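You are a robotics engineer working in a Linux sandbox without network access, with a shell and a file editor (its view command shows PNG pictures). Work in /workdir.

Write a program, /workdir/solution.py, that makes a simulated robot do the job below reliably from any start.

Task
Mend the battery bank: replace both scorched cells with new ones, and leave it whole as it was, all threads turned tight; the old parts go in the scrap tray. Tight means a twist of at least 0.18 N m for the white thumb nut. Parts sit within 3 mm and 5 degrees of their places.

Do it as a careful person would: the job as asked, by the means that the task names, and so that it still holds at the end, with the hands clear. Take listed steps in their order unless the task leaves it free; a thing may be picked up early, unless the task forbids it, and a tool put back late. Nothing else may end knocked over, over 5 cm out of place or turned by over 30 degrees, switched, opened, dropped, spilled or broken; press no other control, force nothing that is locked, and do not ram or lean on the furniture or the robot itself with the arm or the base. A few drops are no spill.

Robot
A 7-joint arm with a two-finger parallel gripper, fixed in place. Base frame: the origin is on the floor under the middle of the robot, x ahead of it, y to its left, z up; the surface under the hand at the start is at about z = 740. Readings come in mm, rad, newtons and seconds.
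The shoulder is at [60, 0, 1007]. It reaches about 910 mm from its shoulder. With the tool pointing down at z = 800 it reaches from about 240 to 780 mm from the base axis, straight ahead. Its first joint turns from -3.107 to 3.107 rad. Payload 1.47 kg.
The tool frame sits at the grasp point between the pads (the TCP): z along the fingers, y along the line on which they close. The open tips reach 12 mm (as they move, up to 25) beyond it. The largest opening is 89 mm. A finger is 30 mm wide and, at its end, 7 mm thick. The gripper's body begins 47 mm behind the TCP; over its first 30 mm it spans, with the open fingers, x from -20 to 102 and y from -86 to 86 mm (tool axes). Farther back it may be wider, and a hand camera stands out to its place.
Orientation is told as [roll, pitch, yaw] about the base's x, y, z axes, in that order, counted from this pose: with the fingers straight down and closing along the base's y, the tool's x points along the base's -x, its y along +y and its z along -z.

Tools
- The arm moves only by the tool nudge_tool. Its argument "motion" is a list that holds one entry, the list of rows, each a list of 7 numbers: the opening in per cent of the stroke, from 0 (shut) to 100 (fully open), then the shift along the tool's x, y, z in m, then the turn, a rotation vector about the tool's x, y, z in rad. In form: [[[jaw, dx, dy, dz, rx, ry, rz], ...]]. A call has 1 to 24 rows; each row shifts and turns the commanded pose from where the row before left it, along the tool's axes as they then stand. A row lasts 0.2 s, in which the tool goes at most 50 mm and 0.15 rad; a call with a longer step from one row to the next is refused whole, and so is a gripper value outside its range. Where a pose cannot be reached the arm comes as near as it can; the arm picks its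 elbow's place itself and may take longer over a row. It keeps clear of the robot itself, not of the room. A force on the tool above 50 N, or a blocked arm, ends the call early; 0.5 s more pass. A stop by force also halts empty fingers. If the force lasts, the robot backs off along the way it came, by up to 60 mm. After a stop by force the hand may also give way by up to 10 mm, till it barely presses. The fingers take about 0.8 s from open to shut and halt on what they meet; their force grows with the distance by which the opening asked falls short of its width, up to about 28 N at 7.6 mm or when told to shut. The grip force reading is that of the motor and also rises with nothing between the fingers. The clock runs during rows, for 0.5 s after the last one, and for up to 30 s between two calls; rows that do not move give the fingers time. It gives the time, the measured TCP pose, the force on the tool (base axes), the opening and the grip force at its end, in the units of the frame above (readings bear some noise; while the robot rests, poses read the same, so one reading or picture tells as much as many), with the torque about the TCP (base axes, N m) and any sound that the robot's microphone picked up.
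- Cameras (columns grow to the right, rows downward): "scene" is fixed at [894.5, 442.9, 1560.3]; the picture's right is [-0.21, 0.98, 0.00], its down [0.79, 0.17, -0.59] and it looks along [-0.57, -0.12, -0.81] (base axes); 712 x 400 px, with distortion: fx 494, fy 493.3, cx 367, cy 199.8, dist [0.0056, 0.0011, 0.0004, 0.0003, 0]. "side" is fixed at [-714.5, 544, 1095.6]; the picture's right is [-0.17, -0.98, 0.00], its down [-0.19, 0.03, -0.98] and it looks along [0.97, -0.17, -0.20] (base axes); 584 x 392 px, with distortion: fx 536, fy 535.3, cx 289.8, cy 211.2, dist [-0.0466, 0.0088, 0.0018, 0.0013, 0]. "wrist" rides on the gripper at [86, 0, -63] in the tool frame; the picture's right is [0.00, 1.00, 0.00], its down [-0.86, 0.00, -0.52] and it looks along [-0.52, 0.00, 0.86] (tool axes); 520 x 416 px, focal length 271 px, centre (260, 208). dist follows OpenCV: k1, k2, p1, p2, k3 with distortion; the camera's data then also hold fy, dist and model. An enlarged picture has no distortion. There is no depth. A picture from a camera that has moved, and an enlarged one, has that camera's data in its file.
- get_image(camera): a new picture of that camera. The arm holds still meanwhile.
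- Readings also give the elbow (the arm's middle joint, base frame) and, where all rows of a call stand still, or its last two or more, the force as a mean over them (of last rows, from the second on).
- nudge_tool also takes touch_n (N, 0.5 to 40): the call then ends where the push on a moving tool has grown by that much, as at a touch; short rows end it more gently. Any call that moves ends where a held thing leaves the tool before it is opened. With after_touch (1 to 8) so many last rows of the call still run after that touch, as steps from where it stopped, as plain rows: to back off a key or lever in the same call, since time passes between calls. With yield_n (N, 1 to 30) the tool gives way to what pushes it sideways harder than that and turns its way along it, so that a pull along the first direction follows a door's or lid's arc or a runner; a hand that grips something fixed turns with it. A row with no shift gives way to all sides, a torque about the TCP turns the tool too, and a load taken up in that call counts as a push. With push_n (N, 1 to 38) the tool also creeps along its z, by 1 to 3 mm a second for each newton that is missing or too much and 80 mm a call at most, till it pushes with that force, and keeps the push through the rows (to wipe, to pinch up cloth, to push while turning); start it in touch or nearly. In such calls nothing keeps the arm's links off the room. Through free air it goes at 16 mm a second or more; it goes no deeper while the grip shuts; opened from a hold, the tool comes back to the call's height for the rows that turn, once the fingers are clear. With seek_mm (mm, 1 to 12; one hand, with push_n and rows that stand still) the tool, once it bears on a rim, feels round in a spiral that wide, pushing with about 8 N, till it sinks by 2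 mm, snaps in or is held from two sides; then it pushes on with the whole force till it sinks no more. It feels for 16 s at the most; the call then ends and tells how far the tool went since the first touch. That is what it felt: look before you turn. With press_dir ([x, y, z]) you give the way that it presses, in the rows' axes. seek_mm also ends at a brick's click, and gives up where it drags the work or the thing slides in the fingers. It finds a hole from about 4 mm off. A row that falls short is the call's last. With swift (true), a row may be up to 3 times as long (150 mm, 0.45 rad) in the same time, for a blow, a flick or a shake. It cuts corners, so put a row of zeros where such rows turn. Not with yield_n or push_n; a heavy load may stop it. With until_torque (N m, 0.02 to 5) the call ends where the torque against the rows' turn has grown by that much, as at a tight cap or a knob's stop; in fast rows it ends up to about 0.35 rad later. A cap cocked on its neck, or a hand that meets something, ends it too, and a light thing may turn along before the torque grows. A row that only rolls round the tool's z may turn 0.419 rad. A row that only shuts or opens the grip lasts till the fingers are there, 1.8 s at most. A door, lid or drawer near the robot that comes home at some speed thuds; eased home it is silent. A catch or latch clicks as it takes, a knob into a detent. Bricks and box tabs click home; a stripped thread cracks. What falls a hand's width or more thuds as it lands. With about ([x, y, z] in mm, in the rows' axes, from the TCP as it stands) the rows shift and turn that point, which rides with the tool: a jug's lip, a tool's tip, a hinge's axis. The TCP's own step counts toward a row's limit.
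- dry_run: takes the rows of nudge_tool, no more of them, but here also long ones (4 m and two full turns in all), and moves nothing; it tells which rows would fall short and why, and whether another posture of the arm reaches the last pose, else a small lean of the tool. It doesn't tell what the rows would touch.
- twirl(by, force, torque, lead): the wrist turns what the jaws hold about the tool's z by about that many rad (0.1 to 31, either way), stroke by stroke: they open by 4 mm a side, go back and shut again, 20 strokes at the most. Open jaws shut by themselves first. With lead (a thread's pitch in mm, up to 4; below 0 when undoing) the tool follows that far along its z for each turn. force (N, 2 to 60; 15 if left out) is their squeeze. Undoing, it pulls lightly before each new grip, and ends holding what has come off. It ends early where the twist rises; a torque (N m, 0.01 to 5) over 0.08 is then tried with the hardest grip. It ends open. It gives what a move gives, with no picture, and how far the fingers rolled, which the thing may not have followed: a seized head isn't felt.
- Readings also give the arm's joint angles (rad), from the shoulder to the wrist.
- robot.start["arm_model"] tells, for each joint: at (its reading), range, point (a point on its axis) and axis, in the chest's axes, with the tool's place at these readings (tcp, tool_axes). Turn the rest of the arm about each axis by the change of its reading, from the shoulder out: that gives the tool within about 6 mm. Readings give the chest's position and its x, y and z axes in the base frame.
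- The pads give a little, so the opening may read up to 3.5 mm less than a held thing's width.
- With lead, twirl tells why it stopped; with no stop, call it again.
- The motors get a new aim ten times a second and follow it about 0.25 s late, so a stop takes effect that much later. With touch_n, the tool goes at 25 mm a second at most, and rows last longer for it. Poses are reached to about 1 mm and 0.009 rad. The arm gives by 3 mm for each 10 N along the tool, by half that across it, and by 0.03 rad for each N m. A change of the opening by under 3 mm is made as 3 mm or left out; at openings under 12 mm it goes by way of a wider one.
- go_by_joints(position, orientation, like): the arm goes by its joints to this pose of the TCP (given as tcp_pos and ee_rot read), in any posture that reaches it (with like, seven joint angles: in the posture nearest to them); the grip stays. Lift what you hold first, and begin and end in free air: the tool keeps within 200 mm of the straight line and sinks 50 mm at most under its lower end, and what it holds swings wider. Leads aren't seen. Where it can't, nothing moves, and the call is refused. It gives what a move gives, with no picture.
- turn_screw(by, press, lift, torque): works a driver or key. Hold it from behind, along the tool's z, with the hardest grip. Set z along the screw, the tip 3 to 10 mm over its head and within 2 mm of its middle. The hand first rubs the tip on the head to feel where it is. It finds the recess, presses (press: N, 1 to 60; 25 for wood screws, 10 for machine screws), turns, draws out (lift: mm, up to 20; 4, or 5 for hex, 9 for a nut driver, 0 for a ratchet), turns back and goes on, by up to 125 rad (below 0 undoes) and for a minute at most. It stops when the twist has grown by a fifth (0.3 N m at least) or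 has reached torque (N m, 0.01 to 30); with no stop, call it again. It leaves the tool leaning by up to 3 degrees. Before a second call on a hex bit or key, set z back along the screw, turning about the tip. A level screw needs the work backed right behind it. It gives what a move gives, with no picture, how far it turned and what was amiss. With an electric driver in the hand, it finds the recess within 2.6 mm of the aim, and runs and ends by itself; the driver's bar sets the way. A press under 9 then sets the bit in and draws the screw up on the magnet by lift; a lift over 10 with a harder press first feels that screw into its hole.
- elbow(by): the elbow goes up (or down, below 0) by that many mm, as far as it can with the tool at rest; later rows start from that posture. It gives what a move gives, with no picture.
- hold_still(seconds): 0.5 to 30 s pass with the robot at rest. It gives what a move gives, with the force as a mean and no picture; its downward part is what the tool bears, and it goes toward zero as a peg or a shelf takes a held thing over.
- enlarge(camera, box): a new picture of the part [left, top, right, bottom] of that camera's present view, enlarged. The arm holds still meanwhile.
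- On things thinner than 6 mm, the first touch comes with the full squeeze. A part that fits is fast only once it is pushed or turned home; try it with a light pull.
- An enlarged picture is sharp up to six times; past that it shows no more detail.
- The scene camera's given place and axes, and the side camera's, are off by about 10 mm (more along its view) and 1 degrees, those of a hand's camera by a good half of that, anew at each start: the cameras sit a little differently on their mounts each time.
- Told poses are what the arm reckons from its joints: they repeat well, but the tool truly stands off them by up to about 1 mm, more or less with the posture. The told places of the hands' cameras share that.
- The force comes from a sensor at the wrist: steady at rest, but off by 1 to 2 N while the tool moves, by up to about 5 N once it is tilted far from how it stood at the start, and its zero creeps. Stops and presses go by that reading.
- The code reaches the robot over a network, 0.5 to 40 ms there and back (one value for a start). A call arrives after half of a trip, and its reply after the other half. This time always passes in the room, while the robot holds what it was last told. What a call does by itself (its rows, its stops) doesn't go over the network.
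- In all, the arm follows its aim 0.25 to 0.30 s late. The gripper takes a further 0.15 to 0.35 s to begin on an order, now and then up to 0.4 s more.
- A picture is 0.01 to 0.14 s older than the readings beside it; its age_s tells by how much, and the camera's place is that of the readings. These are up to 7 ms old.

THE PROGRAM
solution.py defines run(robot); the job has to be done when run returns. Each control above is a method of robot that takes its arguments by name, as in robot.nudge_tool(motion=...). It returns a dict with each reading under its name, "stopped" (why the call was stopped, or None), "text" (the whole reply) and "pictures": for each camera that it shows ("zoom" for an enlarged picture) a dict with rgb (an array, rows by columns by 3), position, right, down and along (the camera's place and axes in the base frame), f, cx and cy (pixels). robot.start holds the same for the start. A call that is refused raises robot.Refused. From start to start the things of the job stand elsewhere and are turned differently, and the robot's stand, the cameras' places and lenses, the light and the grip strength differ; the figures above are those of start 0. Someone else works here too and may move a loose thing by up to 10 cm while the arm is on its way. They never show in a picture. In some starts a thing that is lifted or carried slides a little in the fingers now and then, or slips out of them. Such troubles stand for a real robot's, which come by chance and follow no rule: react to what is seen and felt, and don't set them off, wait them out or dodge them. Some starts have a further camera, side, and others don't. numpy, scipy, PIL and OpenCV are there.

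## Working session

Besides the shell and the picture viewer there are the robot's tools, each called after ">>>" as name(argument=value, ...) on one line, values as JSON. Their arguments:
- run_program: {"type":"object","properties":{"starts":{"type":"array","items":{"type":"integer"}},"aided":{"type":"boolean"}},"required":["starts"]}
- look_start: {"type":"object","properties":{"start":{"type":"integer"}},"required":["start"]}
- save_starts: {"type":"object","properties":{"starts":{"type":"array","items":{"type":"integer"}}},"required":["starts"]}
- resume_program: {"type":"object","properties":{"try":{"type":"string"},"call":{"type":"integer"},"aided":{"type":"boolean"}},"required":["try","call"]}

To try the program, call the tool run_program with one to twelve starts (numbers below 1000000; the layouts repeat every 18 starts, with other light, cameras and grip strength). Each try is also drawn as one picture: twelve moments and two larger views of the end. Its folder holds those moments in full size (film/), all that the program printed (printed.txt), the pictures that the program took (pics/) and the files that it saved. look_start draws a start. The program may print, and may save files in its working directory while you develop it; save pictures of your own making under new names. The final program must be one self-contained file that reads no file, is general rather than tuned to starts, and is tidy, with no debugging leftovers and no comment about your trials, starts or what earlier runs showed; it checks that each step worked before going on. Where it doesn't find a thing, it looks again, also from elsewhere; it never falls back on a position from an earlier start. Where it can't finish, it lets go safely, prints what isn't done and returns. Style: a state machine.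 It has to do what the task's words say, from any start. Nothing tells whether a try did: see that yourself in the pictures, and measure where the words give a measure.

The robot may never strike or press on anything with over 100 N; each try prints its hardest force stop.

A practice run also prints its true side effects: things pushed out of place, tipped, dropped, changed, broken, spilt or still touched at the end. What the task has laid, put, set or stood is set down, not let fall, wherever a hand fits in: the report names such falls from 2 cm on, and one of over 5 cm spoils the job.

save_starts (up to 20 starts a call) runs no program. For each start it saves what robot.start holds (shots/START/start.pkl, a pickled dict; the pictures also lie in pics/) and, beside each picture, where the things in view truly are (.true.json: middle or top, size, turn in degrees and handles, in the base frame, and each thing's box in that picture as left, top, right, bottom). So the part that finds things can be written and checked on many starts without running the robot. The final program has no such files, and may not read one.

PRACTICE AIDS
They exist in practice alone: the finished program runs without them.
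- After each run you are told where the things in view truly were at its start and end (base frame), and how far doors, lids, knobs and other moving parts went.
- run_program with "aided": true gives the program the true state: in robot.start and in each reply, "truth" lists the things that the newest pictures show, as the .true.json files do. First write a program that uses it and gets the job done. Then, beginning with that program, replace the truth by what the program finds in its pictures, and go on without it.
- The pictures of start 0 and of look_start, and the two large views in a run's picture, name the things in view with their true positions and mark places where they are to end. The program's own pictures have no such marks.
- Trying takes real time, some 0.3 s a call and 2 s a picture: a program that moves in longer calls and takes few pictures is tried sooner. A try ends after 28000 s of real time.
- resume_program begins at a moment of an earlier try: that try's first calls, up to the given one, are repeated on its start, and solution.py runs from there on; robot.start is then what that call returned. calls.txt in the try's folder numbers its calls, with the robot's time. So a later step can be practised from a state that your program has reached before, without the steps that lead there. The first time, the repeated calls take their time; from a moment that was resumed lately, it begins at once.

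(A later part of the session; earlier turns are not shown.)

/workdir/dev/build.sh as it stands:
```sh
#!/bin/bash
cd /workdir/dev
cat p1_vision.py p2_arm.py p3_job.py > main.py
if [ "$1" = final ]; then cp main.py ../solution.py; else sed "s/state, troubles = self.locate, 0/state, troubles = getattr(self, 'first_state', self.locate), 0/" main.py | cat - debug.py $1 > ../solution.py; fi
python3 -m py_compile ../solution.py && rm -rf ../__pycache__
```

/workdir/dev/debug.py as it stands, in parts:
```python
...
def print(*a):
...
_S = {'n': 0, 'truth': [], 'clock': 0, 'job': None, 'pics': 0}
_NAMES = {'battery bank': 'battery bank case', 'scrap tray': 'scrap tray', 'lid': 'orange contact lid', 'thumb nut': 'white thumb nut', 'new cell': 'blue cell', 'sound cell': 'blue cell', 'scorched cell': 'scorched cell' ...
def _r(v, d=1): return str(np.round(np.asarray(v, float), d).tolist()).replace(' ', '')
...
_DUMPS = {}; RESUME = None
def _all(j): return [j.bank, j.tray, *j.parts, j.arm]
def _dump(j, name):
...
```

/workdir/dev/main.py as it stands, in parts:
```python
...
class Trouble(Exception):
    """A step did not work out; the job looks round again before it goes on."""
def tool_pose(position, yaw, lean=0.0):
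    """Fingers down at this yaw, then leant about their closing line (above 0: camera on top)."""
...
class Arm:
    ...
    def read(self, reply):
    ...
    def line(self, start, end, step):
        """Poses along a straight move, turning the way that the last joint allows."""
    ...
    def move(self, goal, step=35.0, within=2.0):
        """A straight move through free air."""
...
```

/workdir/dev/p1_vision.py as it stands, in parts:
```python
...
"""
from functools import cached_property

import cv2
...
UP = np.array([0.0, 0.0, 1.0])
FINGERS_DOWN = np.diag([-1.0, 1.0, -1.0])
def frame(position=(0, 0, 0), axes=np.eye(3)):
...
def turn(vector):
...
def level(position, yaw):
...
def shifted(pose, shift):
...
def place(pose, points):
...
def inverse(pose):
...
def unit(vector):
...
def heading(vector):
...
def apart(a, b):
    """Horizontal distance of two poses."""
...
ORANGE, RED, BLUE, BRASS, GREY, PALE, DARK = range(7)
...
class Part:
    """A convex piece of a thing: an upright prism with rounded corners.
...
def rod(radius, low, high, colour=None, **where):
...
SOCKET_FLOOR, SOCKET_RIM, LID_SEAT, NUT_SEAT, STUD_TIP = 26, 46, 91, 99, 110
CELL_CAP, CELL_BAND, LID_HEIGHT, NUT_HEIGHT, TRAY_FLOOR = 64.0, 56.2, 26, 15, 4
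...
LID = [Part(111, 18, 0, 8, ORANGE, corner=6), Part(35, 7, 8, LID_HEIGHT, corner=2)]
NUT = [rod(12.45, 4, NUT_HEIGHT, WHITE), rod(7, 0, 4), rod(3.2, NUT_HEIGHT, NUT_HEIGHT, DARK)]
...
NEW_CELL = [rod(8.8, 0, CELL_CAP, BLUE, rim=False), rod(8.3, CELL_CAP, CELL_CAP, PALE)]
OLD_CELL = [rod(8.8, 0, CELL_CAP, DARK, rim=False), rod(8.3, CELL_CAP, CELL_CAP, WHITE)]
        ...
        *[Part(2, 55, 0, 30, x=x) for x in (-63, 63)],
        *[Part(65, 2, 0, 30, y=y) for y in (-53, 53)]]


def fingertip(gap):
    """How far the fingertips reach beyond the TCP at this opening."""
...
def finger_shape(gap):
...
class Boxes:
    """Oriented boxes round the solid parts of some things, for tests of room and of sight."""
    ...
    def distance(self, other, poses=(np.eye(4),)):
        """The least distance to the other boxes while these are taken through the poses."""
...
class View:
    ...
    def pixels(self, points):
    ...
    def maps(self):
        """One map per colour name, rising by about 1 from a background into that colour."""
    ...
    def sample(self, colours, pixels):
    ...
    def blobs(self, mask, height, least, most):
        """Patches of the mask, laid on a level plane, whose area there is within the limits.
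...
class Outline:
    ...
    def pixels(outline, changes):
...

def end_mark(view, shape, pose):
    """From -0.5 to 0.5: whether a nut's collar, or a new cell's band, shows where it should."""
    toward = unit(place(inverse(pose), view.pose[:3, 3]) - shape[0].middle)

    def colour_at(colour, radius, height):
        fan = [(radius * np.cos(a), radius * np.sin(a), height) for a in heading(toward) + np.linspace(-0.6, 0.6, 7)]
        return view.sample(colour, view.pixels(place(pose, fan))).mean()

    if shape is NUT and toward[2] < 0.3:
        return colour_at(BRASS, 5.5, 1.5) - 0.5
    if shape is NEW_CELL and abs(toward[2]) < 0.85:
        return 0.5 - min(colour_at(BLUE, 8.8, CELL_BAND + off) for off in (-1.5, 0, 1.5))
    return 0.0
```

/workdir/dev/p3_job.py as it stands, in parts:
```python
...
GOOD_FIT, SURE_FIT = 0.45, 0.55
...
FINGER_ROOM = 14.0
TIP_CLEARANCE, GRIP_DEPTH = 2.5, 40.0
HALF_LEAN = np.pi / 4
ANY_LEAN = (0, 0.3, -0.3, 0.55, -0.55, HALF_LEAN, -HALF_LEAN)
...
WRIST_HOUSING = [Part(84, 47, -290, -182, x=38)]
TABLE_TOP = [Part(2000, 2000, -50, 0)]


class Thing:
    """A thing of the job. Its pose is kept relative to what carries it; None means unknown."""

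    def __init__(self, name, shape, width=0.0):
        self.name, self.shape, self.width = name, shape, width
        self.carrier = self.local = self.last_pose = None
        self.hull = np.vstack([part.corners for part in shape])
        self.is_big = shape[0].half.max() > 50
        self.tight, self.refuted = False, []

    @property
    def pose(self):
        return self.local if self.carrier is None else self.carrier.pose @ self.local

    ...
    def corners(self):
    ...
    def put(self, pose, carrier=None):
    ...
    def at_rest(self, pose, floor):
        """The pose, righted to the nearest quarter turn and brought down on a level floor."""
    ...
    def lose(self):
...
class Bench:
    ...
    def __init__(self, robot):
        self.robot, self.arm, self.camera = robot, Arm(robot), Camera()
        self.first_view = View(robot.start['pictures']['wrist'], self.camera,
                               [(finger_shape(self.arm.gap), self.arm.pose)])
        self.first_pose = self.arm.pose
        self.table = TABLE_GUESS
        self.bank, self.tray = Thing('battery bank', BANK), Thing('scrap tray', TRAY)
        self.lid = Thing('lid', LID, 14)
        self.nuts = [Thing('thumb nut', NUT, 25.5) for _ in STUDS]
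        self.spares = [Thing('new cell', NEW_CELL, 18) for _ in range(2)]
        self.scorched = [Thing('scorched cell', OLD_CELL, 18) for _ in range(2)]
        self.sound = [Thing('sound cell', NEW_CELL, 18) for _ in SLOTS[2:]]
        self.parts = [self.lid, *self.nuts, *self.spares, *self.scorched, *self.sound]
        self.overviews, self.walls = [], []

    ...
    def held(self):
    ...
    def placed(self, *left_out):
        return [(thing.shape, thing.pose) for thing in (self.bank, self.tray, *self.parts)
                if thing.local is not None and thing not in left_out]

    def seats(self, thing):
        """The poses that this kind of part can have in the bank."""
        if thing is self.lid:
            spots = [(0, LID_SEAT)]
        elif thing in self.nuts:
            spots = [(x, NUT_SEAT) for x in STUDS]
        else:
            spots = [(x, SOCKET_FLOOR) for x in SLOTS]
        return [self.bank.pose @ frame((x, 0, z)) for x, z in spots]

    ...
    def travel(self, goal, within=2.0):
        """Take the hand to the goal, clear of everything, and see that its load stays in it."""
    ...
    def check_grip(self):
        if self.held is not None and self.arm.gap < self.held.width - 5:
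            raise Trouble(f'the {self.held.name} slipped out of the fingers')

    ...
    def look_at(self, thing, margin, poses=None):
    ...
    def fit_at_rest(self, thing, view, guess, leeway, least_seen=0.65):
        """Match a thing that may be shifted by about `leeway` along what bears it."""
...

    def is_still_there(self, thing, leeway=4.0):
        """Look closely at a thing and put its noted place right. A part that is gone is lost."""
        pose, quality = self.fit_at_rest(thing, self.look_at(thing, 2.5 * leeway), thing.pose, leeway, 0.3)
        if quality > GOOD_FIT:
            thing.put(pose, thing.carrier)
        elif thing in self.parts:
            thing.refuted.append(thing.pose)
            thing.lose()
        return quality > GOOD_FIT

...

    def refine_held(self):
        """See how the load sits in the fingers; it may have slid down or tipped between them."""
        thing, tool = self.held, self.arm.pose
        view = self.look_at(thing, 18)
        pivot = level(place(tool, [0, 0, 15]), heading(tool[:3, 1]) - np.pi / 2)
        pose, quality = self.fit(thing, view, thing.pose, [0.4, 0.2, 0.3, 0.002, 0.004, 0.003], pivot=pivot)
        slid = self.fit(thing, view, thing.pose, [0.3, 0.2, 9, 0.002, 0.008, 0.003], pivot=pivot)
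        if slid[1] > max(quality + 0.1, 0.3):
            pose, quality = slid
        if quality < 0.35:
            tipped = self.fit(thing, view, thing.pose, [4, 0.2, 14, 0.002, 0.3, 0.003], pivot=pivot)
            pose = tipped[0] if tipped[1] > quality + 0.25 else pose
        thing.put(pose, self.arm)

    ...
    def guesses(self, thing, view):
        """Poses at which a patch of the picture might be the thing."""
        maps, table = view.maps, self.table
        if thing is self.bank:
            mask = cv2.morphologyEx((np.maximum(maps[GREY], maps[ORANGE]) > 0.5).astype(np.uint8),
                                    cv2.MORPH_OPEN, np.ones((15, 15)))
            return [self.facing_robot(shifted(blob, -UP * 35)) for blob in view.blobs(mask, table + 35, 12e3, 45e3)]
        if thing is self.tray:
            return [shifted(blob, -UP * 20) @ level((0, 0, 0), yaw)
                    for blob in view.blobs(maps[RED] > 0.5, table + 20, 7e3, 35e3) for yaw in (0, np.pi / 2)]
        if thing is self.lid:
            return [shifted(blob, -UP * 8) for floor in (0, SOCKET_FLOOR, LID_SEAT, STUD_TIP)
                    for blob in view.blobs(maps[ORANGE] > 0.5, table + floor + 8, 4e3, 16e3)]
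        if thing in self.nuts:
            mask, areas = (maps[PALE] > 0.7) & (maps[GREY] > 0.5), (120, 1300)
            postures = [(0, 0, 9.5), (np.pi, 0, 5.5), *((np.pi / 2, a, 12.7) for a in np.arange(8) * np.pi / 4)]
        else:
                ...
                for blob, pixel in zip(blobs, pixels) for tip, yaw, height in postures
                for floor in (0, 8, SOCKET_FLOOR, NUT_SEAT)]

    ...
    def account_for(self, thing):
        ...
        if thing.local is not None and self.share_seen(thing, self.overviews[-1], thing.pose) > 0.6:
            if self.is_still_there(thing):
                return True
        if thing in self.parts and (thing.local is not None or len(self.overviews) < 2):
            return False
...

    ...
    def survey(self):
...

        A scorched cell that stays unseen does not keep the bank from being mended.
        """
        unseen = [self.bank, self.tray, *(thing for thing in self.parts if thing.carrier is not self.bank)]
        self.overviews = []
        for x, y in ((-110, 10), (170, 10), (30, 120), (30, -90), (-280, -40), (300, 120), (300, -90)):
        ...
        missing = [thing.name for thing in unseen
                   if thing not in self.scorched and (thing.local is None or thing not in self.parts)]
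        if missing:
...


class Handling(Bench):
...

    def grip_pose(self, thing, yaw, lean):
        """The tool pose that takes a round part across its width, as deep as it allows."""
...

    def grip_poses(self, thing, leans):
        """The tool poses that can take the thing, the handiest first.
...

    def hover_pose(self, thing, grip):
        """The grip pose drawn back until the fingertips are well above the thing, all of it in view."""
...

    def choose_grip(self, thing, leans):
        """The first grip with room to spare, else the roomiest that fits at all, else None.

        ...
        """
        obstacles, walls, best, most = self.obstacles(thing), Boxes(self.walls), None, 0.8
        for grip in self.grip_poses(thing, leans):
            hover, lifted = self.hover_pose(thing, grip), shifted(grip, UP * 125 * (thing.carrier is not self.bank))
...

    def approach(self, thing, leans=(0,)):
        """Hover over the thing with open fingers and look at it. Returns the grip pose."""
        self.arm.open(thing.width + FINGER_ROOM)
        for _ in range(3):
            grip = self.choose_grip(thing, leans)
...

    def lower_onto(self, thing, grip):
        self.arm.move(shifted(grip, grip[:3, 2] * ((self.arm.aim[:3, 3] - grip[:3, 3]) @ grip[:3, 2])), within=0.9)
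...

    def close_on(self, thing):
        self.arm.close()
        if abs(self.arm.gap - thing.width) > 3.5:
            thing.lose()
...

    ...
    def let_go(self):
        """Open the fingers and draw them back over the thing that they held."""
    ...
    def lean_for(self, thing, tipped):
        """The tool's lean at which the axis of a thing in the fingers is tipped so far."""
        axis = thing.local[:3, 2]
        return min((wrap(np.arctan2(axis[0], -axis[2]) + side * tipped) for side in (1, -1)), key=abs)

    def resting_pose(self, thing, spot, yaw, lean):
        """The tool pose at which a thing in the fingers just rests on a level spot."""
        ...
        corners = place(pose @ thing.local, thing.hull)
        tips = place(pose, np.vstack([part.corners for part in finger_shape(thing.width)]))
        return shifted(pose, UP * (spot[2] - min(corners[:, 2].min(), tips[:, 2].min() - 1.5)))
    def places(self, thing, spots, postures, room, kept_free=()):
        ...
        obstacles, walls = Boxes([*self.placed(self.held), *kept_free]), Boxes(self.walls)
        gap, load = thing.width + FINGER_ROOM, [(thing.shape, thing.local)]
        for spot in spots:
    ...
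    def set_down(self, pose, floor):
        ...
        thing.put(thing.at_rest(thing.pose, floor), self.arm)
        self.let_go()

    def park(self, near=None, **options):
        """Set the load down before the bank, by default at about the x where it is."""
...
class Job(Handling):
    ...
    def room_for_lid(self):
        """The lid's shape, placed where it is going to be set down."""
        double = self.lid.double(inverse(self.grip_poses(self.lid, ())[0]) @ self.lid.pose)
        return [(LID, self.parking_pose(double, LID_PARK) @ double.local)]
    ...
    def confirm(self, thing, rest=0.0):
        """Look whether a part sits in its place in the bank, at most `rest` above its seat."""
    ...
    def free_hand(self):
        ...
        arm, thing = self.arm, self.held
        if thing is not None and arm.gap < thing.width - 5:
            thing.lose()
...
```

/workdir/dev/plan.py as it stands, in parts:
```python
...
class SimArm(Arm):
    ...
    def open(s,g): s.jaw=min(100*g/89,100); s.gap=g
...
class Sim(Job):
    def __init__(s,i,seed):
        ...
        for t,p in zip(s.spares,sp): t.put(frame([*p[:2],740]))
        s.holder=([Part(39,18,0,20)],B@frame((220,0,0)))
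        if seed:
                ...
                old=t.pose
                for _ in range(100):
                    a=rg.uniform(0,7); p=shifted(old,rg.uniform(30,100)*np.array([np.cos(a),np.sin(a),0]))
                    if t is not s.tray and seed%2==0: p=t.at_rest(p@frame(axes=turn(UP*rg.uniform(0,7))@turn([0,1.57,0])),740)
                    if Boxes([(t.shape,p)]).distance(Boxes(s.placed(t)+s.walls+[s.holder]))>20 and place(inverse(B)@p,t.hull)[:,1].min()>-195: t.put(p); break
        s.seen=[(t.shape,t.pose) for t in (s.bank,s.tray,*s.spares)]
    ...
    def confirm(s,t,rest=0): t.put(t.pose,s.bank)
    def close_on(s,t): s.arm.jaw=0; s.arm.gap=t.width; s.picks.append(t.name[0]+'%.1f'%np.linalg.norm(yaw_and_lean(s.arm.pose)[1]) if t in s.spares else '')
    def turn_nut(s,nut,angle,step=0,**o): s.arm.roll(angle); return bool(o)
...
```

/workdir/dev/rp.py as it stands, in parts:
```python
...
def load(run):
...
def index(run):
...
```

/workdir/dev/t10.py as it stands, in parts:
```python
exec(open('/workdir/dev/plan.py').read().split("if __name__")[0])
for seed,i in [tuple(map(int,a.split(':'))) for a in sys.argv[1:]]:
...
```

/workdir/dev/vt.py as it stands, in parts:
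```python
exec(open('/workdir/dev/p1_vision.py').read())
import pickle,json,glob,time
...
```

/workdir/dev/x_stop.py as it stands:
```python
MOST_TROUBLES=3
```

View /tmp/m.png

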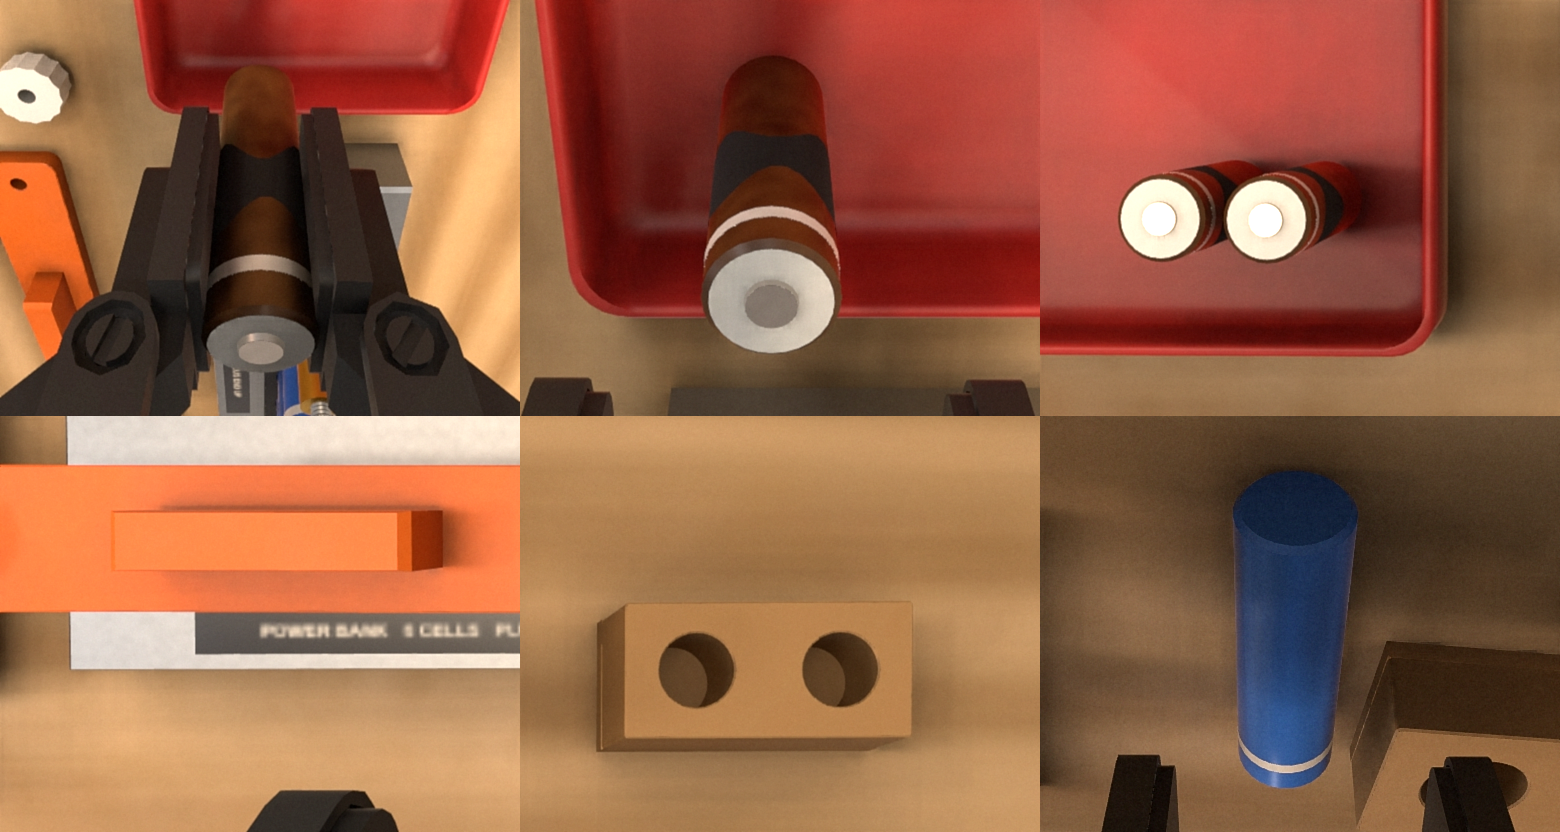

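```bash
cd /workdir/dev; python3 - <<'E'
import pickle,numpy as np,glob,re
L=pickle.load(open('layouts.pkl','rb'))
for r in sorted(glob.glob('../runs/02[12]_start*')):
    n=int(r.split('start')[1]); D=pickle.load(open(r+'/dumps.pkl','rb')); d=[d for d in D.values() if d['state']=='undo_nut'][0]
    sp=[d['things'][k][1][:2,3] for k in (5,6)]; e=[min(np.linalg.norm(p-q[:2]) for q in L[n%18][3]) for p in sp]
    e+=[np.linalg.norm(d['things'][0][1][:2,3]-L[n%18][2][:2,3])]+[np.linalg.norm(d['things'][1][1][:2,3]-t[:2,3]) for t in L[n%18][4][:1]]
    if max(e)>5: print(r,np.round(e))
E
python3 - <<'E'
def edit(f):
    global s
    s=open(f).read()
def rep(a,b,n=1):
    global s
    assert s.count(a)==n,(s.count(a),a)
    s=s.replace(a,b)
def between(a,b,new):
    global s
    i=s.index(a); j=s.index(b,i) if b else len(s)
    s=s[:i]+new+s[j:]
edit('/workdir/dev/p1_vision.py')
rep('''        *[Part(65, 2, 0, 30, y=y) for y in (-53, 53)]]
''','''        *[Part(65, 2, 0, 30, y=y) for y in (-53, 53)]]
HOLDER = [Part(38, 18, 0, 20), *[rod(10, 20, 20, DARK, x=x) for x in (-19, 19)]]
''')
between('def end_mark',None,'''def end_mark(view, shape, pose):
    """From -1 to 0.25: whether a nut's collar, or a cell's pale band, shows where it should."""
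    toward = unit(place(inverse(pose), view.pose[:3, 3]) - shape[0].middle)

    def colour_at(colour, radius, height):
        angles = heading(toward) + np.linspace(-0.7, 0.7, 9)
        fan = np.column_stack([radius * np.cos(angles), radius * np.sin(angles), np.full(9, height)])
        return np.median(view.sample(colour, view.pixels(place(pose, fan))))

    if shape is NUT and toward[2] < 0.3:
        return (colour_at(BRASS, 5.5, 1.5) - 0.5) / 2
    if shape in (NEW_CELL, OLD_CELL) and abs(toward[2]) < 0.85:
        darkness = np.array([colour_at(DARK, 8.8, CELL_BAND + off) for off in np.arange(-5, 5.1, 0.5)])
        ridge = (np.minimum(darkness[:-12], darkness[12:]) - darkness[6:-6]).max()
        return np.clip(ridge / 0.8 - 1, -1, 0.25)
    return 0.0
''')
open('/workdir/dev/p1_vision.py','w').write(s)

edit('/workdir/dev/p3_job.py')
rep('''        self.name, self.shape, self.width = name, shape, width
''','''        self.name, self.shape, self.width = name, shape, width
        self.span = width
''')
rep('''    """A thing of the job. Its pose is kept relative to what carries it; None means unknown."""
''','''    """A thing of the job. Its pose is kept relative to what carries it; None means unknown.

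    `width` is its measure across, and `span` the opening of the fingers in the chosen grip.
    """
''')
rep('''        self.lid = Thing('lid', LID, 14)
''','''        self.holder, self.lid = Thing('cell holder', HOLDER), Thing('lid', LID, 14)
''')
rep('''for thing in (self.bank, self.tray, *self.parts)
                if''','''for thing in (self.bank, self.tray, self.holder, *self.parts)
                if''')
rep('''self.arm.gap < self.held.width - 5''','''self.arm.gap < self.held.span - 5''')
rep('''        if thing is self.lid:
            return [shifted(blob, -UP * 8) for floor''','''        if thing is self.holder:
            holes = [blob[:3, 3] for blob in view.blobs(maps[DARK] > 1.2, table + 20, 150, 800)]
            return [level((a + b) / 2 - UP * 20, heading(b - a)) for a, b in combinations(holes, 2)
                    if 30 < np.linalg.norm(b - a) < 46]
        if thing is self.lid:
            return [shifted(blob, -UP * 8) for floor''')
rep('''for floor in (0, 8, SOCKET_FLOOR, NUT_SEAT)]''','''for floor in (0, TRAY_FLOOR, 8, 20, SOCKET_FLOOR, NUT_SEAT)]''')
rep('''        unseen = [self.bank, self.tray, *(thing for thing in self.parts if thing.carrier is not self.bank)]
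''','''        unseen = [self.bank, self.tray, self.holder, *(part for part in self.parts if part.carrier is not self.bank)]
''')
rep('''                   if thing not in self.scorched and (thing.local is None or thing not in self.parts)]''',
'''                   if thing not in (self.holder, *self.scorched) and (thing.local is None or thing not in self.parts)]''')
rep('''        A scorched cell that stays unseen does not keep the bank from being mended.''','''        The holder or a scorched cell may stay unseen; that does not keep the bank from being mended.''')
between('    def is_still_there','    def refine_held','''    def is_still_there(self, thing, leeway=4.0, least_fit=GOOD_FIT):
        """Look closely at a thing and put its noted place right. A part that is gone is lost."""
        pose, quality = self.fit_at_rest(thing, self.look_at(thing, 2.5 * leeway), thing.pose, leeway, 0.3)
        if quality > GOOD_FIT:
            thing.put(pose, thing.carrier)
        elif quality <= least_fit and thing in self.parts:
            thing.refuted.append(thing.pose)
            thing.lose()
        return quality > GOOD_FIT

    def refine(self, thing, leeway=4.0):
        if not self.is_still_there(thing, leeway):
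            raise Trouble(f'the {thing.name} is not where it was')

''')
rep('''            if self.is_still_there(thing):
                return True''','''            if self.is_still_there(thing, least_fit=0.3):
                return True''')
between('    def grip_pose(','    def hover_pose','''    def grip_on(self, thing, span, yaw, lean, offset):
        """A grip on a round part, as deep as the part allows, and so far off its middle."""
        heights = thing.corners[:, 2]
        middle = place(thing.pose, thing.shape[0].middle) + offset * np.array([np.cos(yaw), np.sin(yaw), 0])
        tips = max(heights.max() - GRIP_DEPTH, heights.min() + TIP_CLEARANCE)
        rise, sine = (heights.max() - tips) / 2, abs(np.sin(lean))
        aside = (15 - rise * sine) * abs(lean) / HALF_LEAN * 0.7
        contact = [-np.sign(lean) * aside, 0, fingertip(span) - (rise - sine * (15 - aside)) / np.cos(lean)]
        return Grip(tool_pose([*middle[:2], tips + rise], yaw, lean) @ frame(-np.array(contact)), span)

    def grips(self, thing, leans):
        """The grips that can take the thing, the handiest first.

        Over a lying thing, a lean above 0 brings the hand toward the thing's top end. Such a
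        thing is taken across; only if the lean is free to choose also by its two ends.
        """
        pose, width = thing.pose, thing.width
        if thing is self.lid:
            on_handle = frame((0, 0, 8 + TIP_CLEARANCE + fingertip(width)), FINGERS_DOWN)
            return sorted((Grip(pose @ level((0, 0, 0), yaw) @ on_handle, width) for yaw in (0, np.pi)),
                          key=lambda grip: -grip.pose[:3, 1] @ self.bank.pose[:3, 1])
        stances = [(lean, 0) for lean in leans] + [(0, 8), (0, -8)] * (0 in leans)
        if abs(pose[2, 2]) > 0.96:
            yaws = self.yaw - np.radians([0, 15, -15, 30, -30, *range(45, 226, 15)])
            return [self.grip_on(thing, width, yaw, *stance) for stance in stances for yaw in yaws]
        yaw, length = heading(pose[:3, 2]), np.ptp(thing.hull[:, 2])
        across = [self.grip_on(thing, width, yaw + flip, lean * side, share * length * side)
                  for share in (0, 0.17, -0.17, 0.34, -0.34) for lean in leans if share >= 0 or lean < HALF_LEAN
                  for flip, side in ((0, 1), (np.pi, -1))]
        return across + [self.grip_on(thing, length, yaw + flip, *stance) for stance in stances
                         for flip in (np.pi / 2, -np.pi / 2) if leans is ANY_LEAN and abs(pose[2, 2]) < 0.2]

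''')
between('''        for grip in self.grip_poses(thing, leans):''','    def lower_onto','''        for grip in self.grips(thing, leans):
            hover = self.hover_pose(thing, grip.pose)
            lifted = shifted(grip.pose, UP * 125 * (thing.carrier is not self.bank))
            if all(map(self.arm.reaches, (grip.pose, hover, lifted))):
                poses, gap = self.arm.line(hover, grip.pose, 15.0), grip.span + FINGER_ROOM
                room = min(self.room(poses, obstacles, gap), self.room(poses, walls, gap) - 2)
                if room > most + 0.5:
                    best, most = grip, room
                if most > 2:
                    break
        return best

    def approach(self, thing, leans=(0,)):
        """Hover over the thing with open fingers and look at it. Returns the tool pose to grip it."""
        for _ in range(3):
            grip = self.choose_grip(thing, leans)
            if grip is None:
                raise Trouble(f'the hand cannot get at the {thing.name}')
            known, thing.span = thing.pose, grip.span
            self.arm.open(thing.span + FINGER_ROOM)
            self.travel(self.hover_pose(thing, grip.pose))
            self.refine(self.bank if thing.carrier is self.bank else thing)
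            if apart(known, thing.pose) < 5:
                return thing.pose @ inverse(known) @ grip.pose
        raise Trouble(f'the {thing.name} does not keep its place')

''')
rep('abs(self.arm.gap - thing.width) > 3.5','abs(self.arm.gap - thing.span) > 3.5')
rep('''        self.arm.open(thing.width + FINGER_ROOM)
        self.arm.move(self.hover''','''        self.arm.open(thing.span + FINGER_ROOM)
        self.arm.move(self.hover''')
rep('''        axis = thing.local[:3, 2]
        return min(''','''        axis = thing.local[:3, 2]
        if abs(axis[1]) > 0.7:
            return 0.0
        return min(''')
rep('finger_shape(thing.width)','finger_shape(thing.span)')
rep('gap, load = thing.width + FINGER_ROOM','gap, load = thing.span + FINGER_ROOM')
rep('arm.gap < thing.width - 5','arm.gap < thing.span - 5')
rep('self.grip_poses(self.lid, ())[0])','self.grips(self.lid, ())[0].pose)')
rep('''            self.let_go()
            self.confirm(thing, rest)''','''            self.let_go()
            self.refine(self.bank, 6.0)
            self.confirm(thing, rest)''')
rep('''TABLE_TOP = [Part(2000, 2000, -50, 0)]
''','''TABLE_TOP = [Part(2000, 2000, -50, 0)]

Grip = namedtuple('Grip', 'pose span')
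''')
open('/workdir/dev/p3_job.py','w').write(s)
edit('/workdir/dev/p1_vision.py')
rep('from functools import cached_property\n','from collections import namedtuple\nfrom functools import cached_property\nfrom itertools import combinations\n')
open('/workdir/dev/p1_vision.py','w').write(s)
edit('/workdir/dev/debug.py')
rep("'scorched cell': 'scorched cell'}","'scorched cell': 'scorched cell', 'cell holder': 'cell holder'}")
rep("[j.bank, j.tray, *j.parts, j.arm]","[j.bank, j.tray, *j.parts, j.holder, j.arm]")
open('/workdir/dev/debug.py','w').write(s)
edit('/workdir/dev/plan.py')
rep("s.holder=([Part(39,18,0,20)],B@frame((220,0,0)))","s.holder.put(B@frame((220,0,0)))")
rep("s.walls+[s.holder]))>20","s.walls))>(20 if seed%2 else .3)")
rep("s.arm.gap=t.width","s.arm.gap=t.span")
rep("t.name[0]+'%.1f'","'%d/'%t.span+'%.1f'")
rep("                    if Boxes([(t.shape,p)])","""                    if t is not s.tray and seed>=100:
                        p=t.at_rest(B@level((rg.uniform(-130,300),rg.uniform(-110,60),0),rg.choice([0,1.57,3.14,-1.57])+rg.normal(0,.1))@frame(axes=turn([0,1.57,0])),740)
                        if Boxes([(t.shape,p)]).distance(Boxes(s.placed(t)))>5: continue
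                    if Boxes([(t.shape,p)])""")
rep("range(100):","range(1000):")
open('/workdir/dev/plan.py','w').write(s)
E
./build.sh x_stop.py;  (python3 plan.py 0,1,4,8 > /tmp/a.txt 2>&1 &  python3 plan.py 100,102,104 > /tmp/b.txt 2>&1; wait); cat /tmp/a.txt /tmp/b.txt | cut -c1-220
```

```text
../runs/021_start1 [  1. 157.   0.   1.]
../runs/021_start12 [  1. 158.   2.   1.]
../runs/021_start16 [  0. 352.   1.   1.]
../runs/021_start7 [  9. 346.   1.   1.]
4 3 FAIL fit_cell: the hand cannot get at the new cell [([62, -102], 0.0), ([76, 91], 1.6), ([-220, 0], 0.0)] ['18/0.0'] [] high134 1s
8 3 FAIL fit_cell: the hand cannot get at the new cell [([62, -102], 0.0), ([132, 51], 1.6), ([-220, 0], 0.0)] ['18/0.0'] [] high134 1s
8 5 FAIL fit_cell: the hand cannot get at the new cell [([226, 213], 1.6), ([163, 123], 0.0), ([-306, 26], 0.0)] ['18/0.3', '18/0.0'] [] high134 1s
100 3 FAIL fit_cell: the hand cannot get at the new cell [([82, 45], 1.6), ([162, 124], 0.0), ([-220, 0], 0.0)] [] [] high134 1s
100 4 FAIL fit_cell: the hand cannot get at the new cell [([129, -27], 1.6), ([310, 37], 0.0), ([-191, 35], 0.0)] [] [] high134 1s
100 6 FAIL fit_cell: the hand cannot get at the new cell [([-72, -56], 1.6), ([226, -47], 0.0), ([-220, -1], 0.0)] [] [] high134 1s
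100 9 FAIL fit_cell: the hand cannot get at the new cell [([237, -139], 0.0), ([128, -13], 1.6), ([-220, 0], 0.0)] ['18/0.0'] [] high134 1s
100 13 FAIL fit_cell: the hand cannot get at the new cell [([104, -51], 1.6), ([54, -98], 0.0), ([-220, 0], 0.0)] ['18/0.0'] [] high134 1s
102 0 FAIL fit_cell: the hand cannot get at the new cell [([151, 50], 0.0), ([131, 37], 1.6), ([-250, 13], 0.0)] [] [] high134 1s
102 1 FAIL fit_cell: the hand cannot get at the new cell [([-127, 23], 1.6), ([-42, 85], 0.0), ([-204, 35], 0.0)] [] [] high134 1s
102 14 FAIL fit_cell: the hand cannot get at the new cell [([60, 51], 1.6), ([301, 14], 0.0), ([-220, -1], 0.0)] ['18/0.0'] [] high134 1s
102 17 FAIL fit_cell: the hand cannot get at the new cell [([-127, 30], 1.6), ([-44, 175], 0.0), ([-318, 6], 0.0)] [] [] high134 1s
104 7 FAIL fit_cell: the hand cannot get at the new cell [([62, -157], 0.0), ([-86, -52], 1.6), ([-220, 1], 0.0)] ['18/0.0'] [] high134 1s
104 8 FAIL fit_cell: the hand cannot get at the new cell [([65, -56], 1.6), ([132, -69], 0.0), ([-220, -1], 0.0)] ['18/0.0'] [] high134 1s
104 11 FAIL fit_cell: the hand cannot get at the new cell [([197, -170], 0.0), ([-56, -55], 1.6), ([-219, 0], 0.0)] ['18/0.0'] [] high134 1s
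104 12 FAIL fit_cell: the hand cannot get at the new cell [([99, -160], 0.0), ([-127, 30], 1.6), ([-221, 0], 0.0)] ['18/0.0'] [] high134 1s
```

```bash
cd /workdir/dev; ls -la; wc -l p1_vision.py p2_arm.py p3_job.py debug.py plan.py; cat build.sh
```

```text
total 38896
drwxr-xr-x 2 agent agent     4096 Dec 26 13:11 .
drwxr-xr-x 7 agent agent     4096 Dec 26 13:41 ..
-rw-r--r-- 1 agent agent     3737 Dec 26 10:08 base.py
-rwxr-xr-x 1 agent agent      349 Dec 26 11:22 build.sh
-rw-r--r-- 1 agent agent     6692 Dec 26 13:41 debug.py
-rw-r--r-- 1 agent agent     1482 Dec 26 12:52 lay.py
-rw-r--r-- 1 agent agent 39488776 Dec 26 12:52 layouts.pkl
-rw-r--r-- 1 agent agent    77114 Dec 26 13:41 main.py
-rw-r--r-- 1 agent agent      519 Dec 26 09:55 mont.py
-rw-r--r-- 1 agent agent    18539 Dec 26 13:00 p1_vision.021
-rw-r--r-- 1 agent agent    18904 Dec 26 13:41 p1_vision.py
-rw-r--r-- 1 agent agent     6190 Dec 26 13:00 p2_arm.021
-rw-r--r-- 1 agent agent     6293 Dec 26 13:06 p2_arm.py
-rw-r--r-- 1 agent agent    44770 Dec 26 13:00 p3_job.021
-rw-r--r-- 1 agent agent    51917 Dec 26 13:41 p3_job.py
-rw-r--r-- 1 agent agent     4974 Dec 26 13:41 plan.py
-rw-r--r-- 1 agent agent     1505 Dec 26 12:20 replay.py
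-rw-r--r-- 1 agent agent     1637 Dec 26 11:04 rp.py
-rw-r--r-- 1 agent agent      886 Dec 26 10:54 t1.py
-rw-r--r-- 1 agent agent      650 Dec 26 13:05 t10.py
-rw-r--r-- 1 agent agent      248 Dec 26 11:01 t2.py
-rw-r--r-- 1 agent agent      481 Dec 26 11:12 t3.py
-rw-r--r-- 1 agent agent      607 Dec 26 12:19 t4.py
-rw-r--r-- 1 agent agent     1652 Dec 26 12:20 t5.py
-rw-r--r-- 1 agent agent     1502 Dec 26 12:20 t6.py
-rw-r--r-- 1 agent agent      689 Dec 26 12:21 t7.py
-rw-r--r-- 1 agent agent      935 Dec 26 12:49 t8.py
-rw-r--r-- 1 agent agent      677 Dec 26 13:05 t9.py
-rw-r--r-- 1 agent agent     1295 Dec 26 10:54 vt.py
-rw-r--r-- 1 agent agent       42 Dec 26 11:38 x_res.py
-rw-r--r-- 1 agent agent      617 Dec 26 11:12 x_roll.py
-rw-r--r-- 1 agent agent       16 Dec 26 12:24 x_stop.py
  408 p1_vision.py
  146 p2_arm.py
 1023 p3_job.py
   93 debug.py
   76 plan.py
 1746 total
#!/bin/bash
cd /workdir/dev
cat p1_vision.py p2_arm.py p3_job.py > main.py
if [ "$1" = final ]; then cp main.py ../solution.py; else sed "s/state, troubles = self.locate, 0/state, troubles = getattr(self, 'first_state', self.locate), 0/" main.py | cat - debug.py $1 > ../solution.py; fi
python3 -m py_compile ../solution.py && rm -rf ../__pycache__
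```

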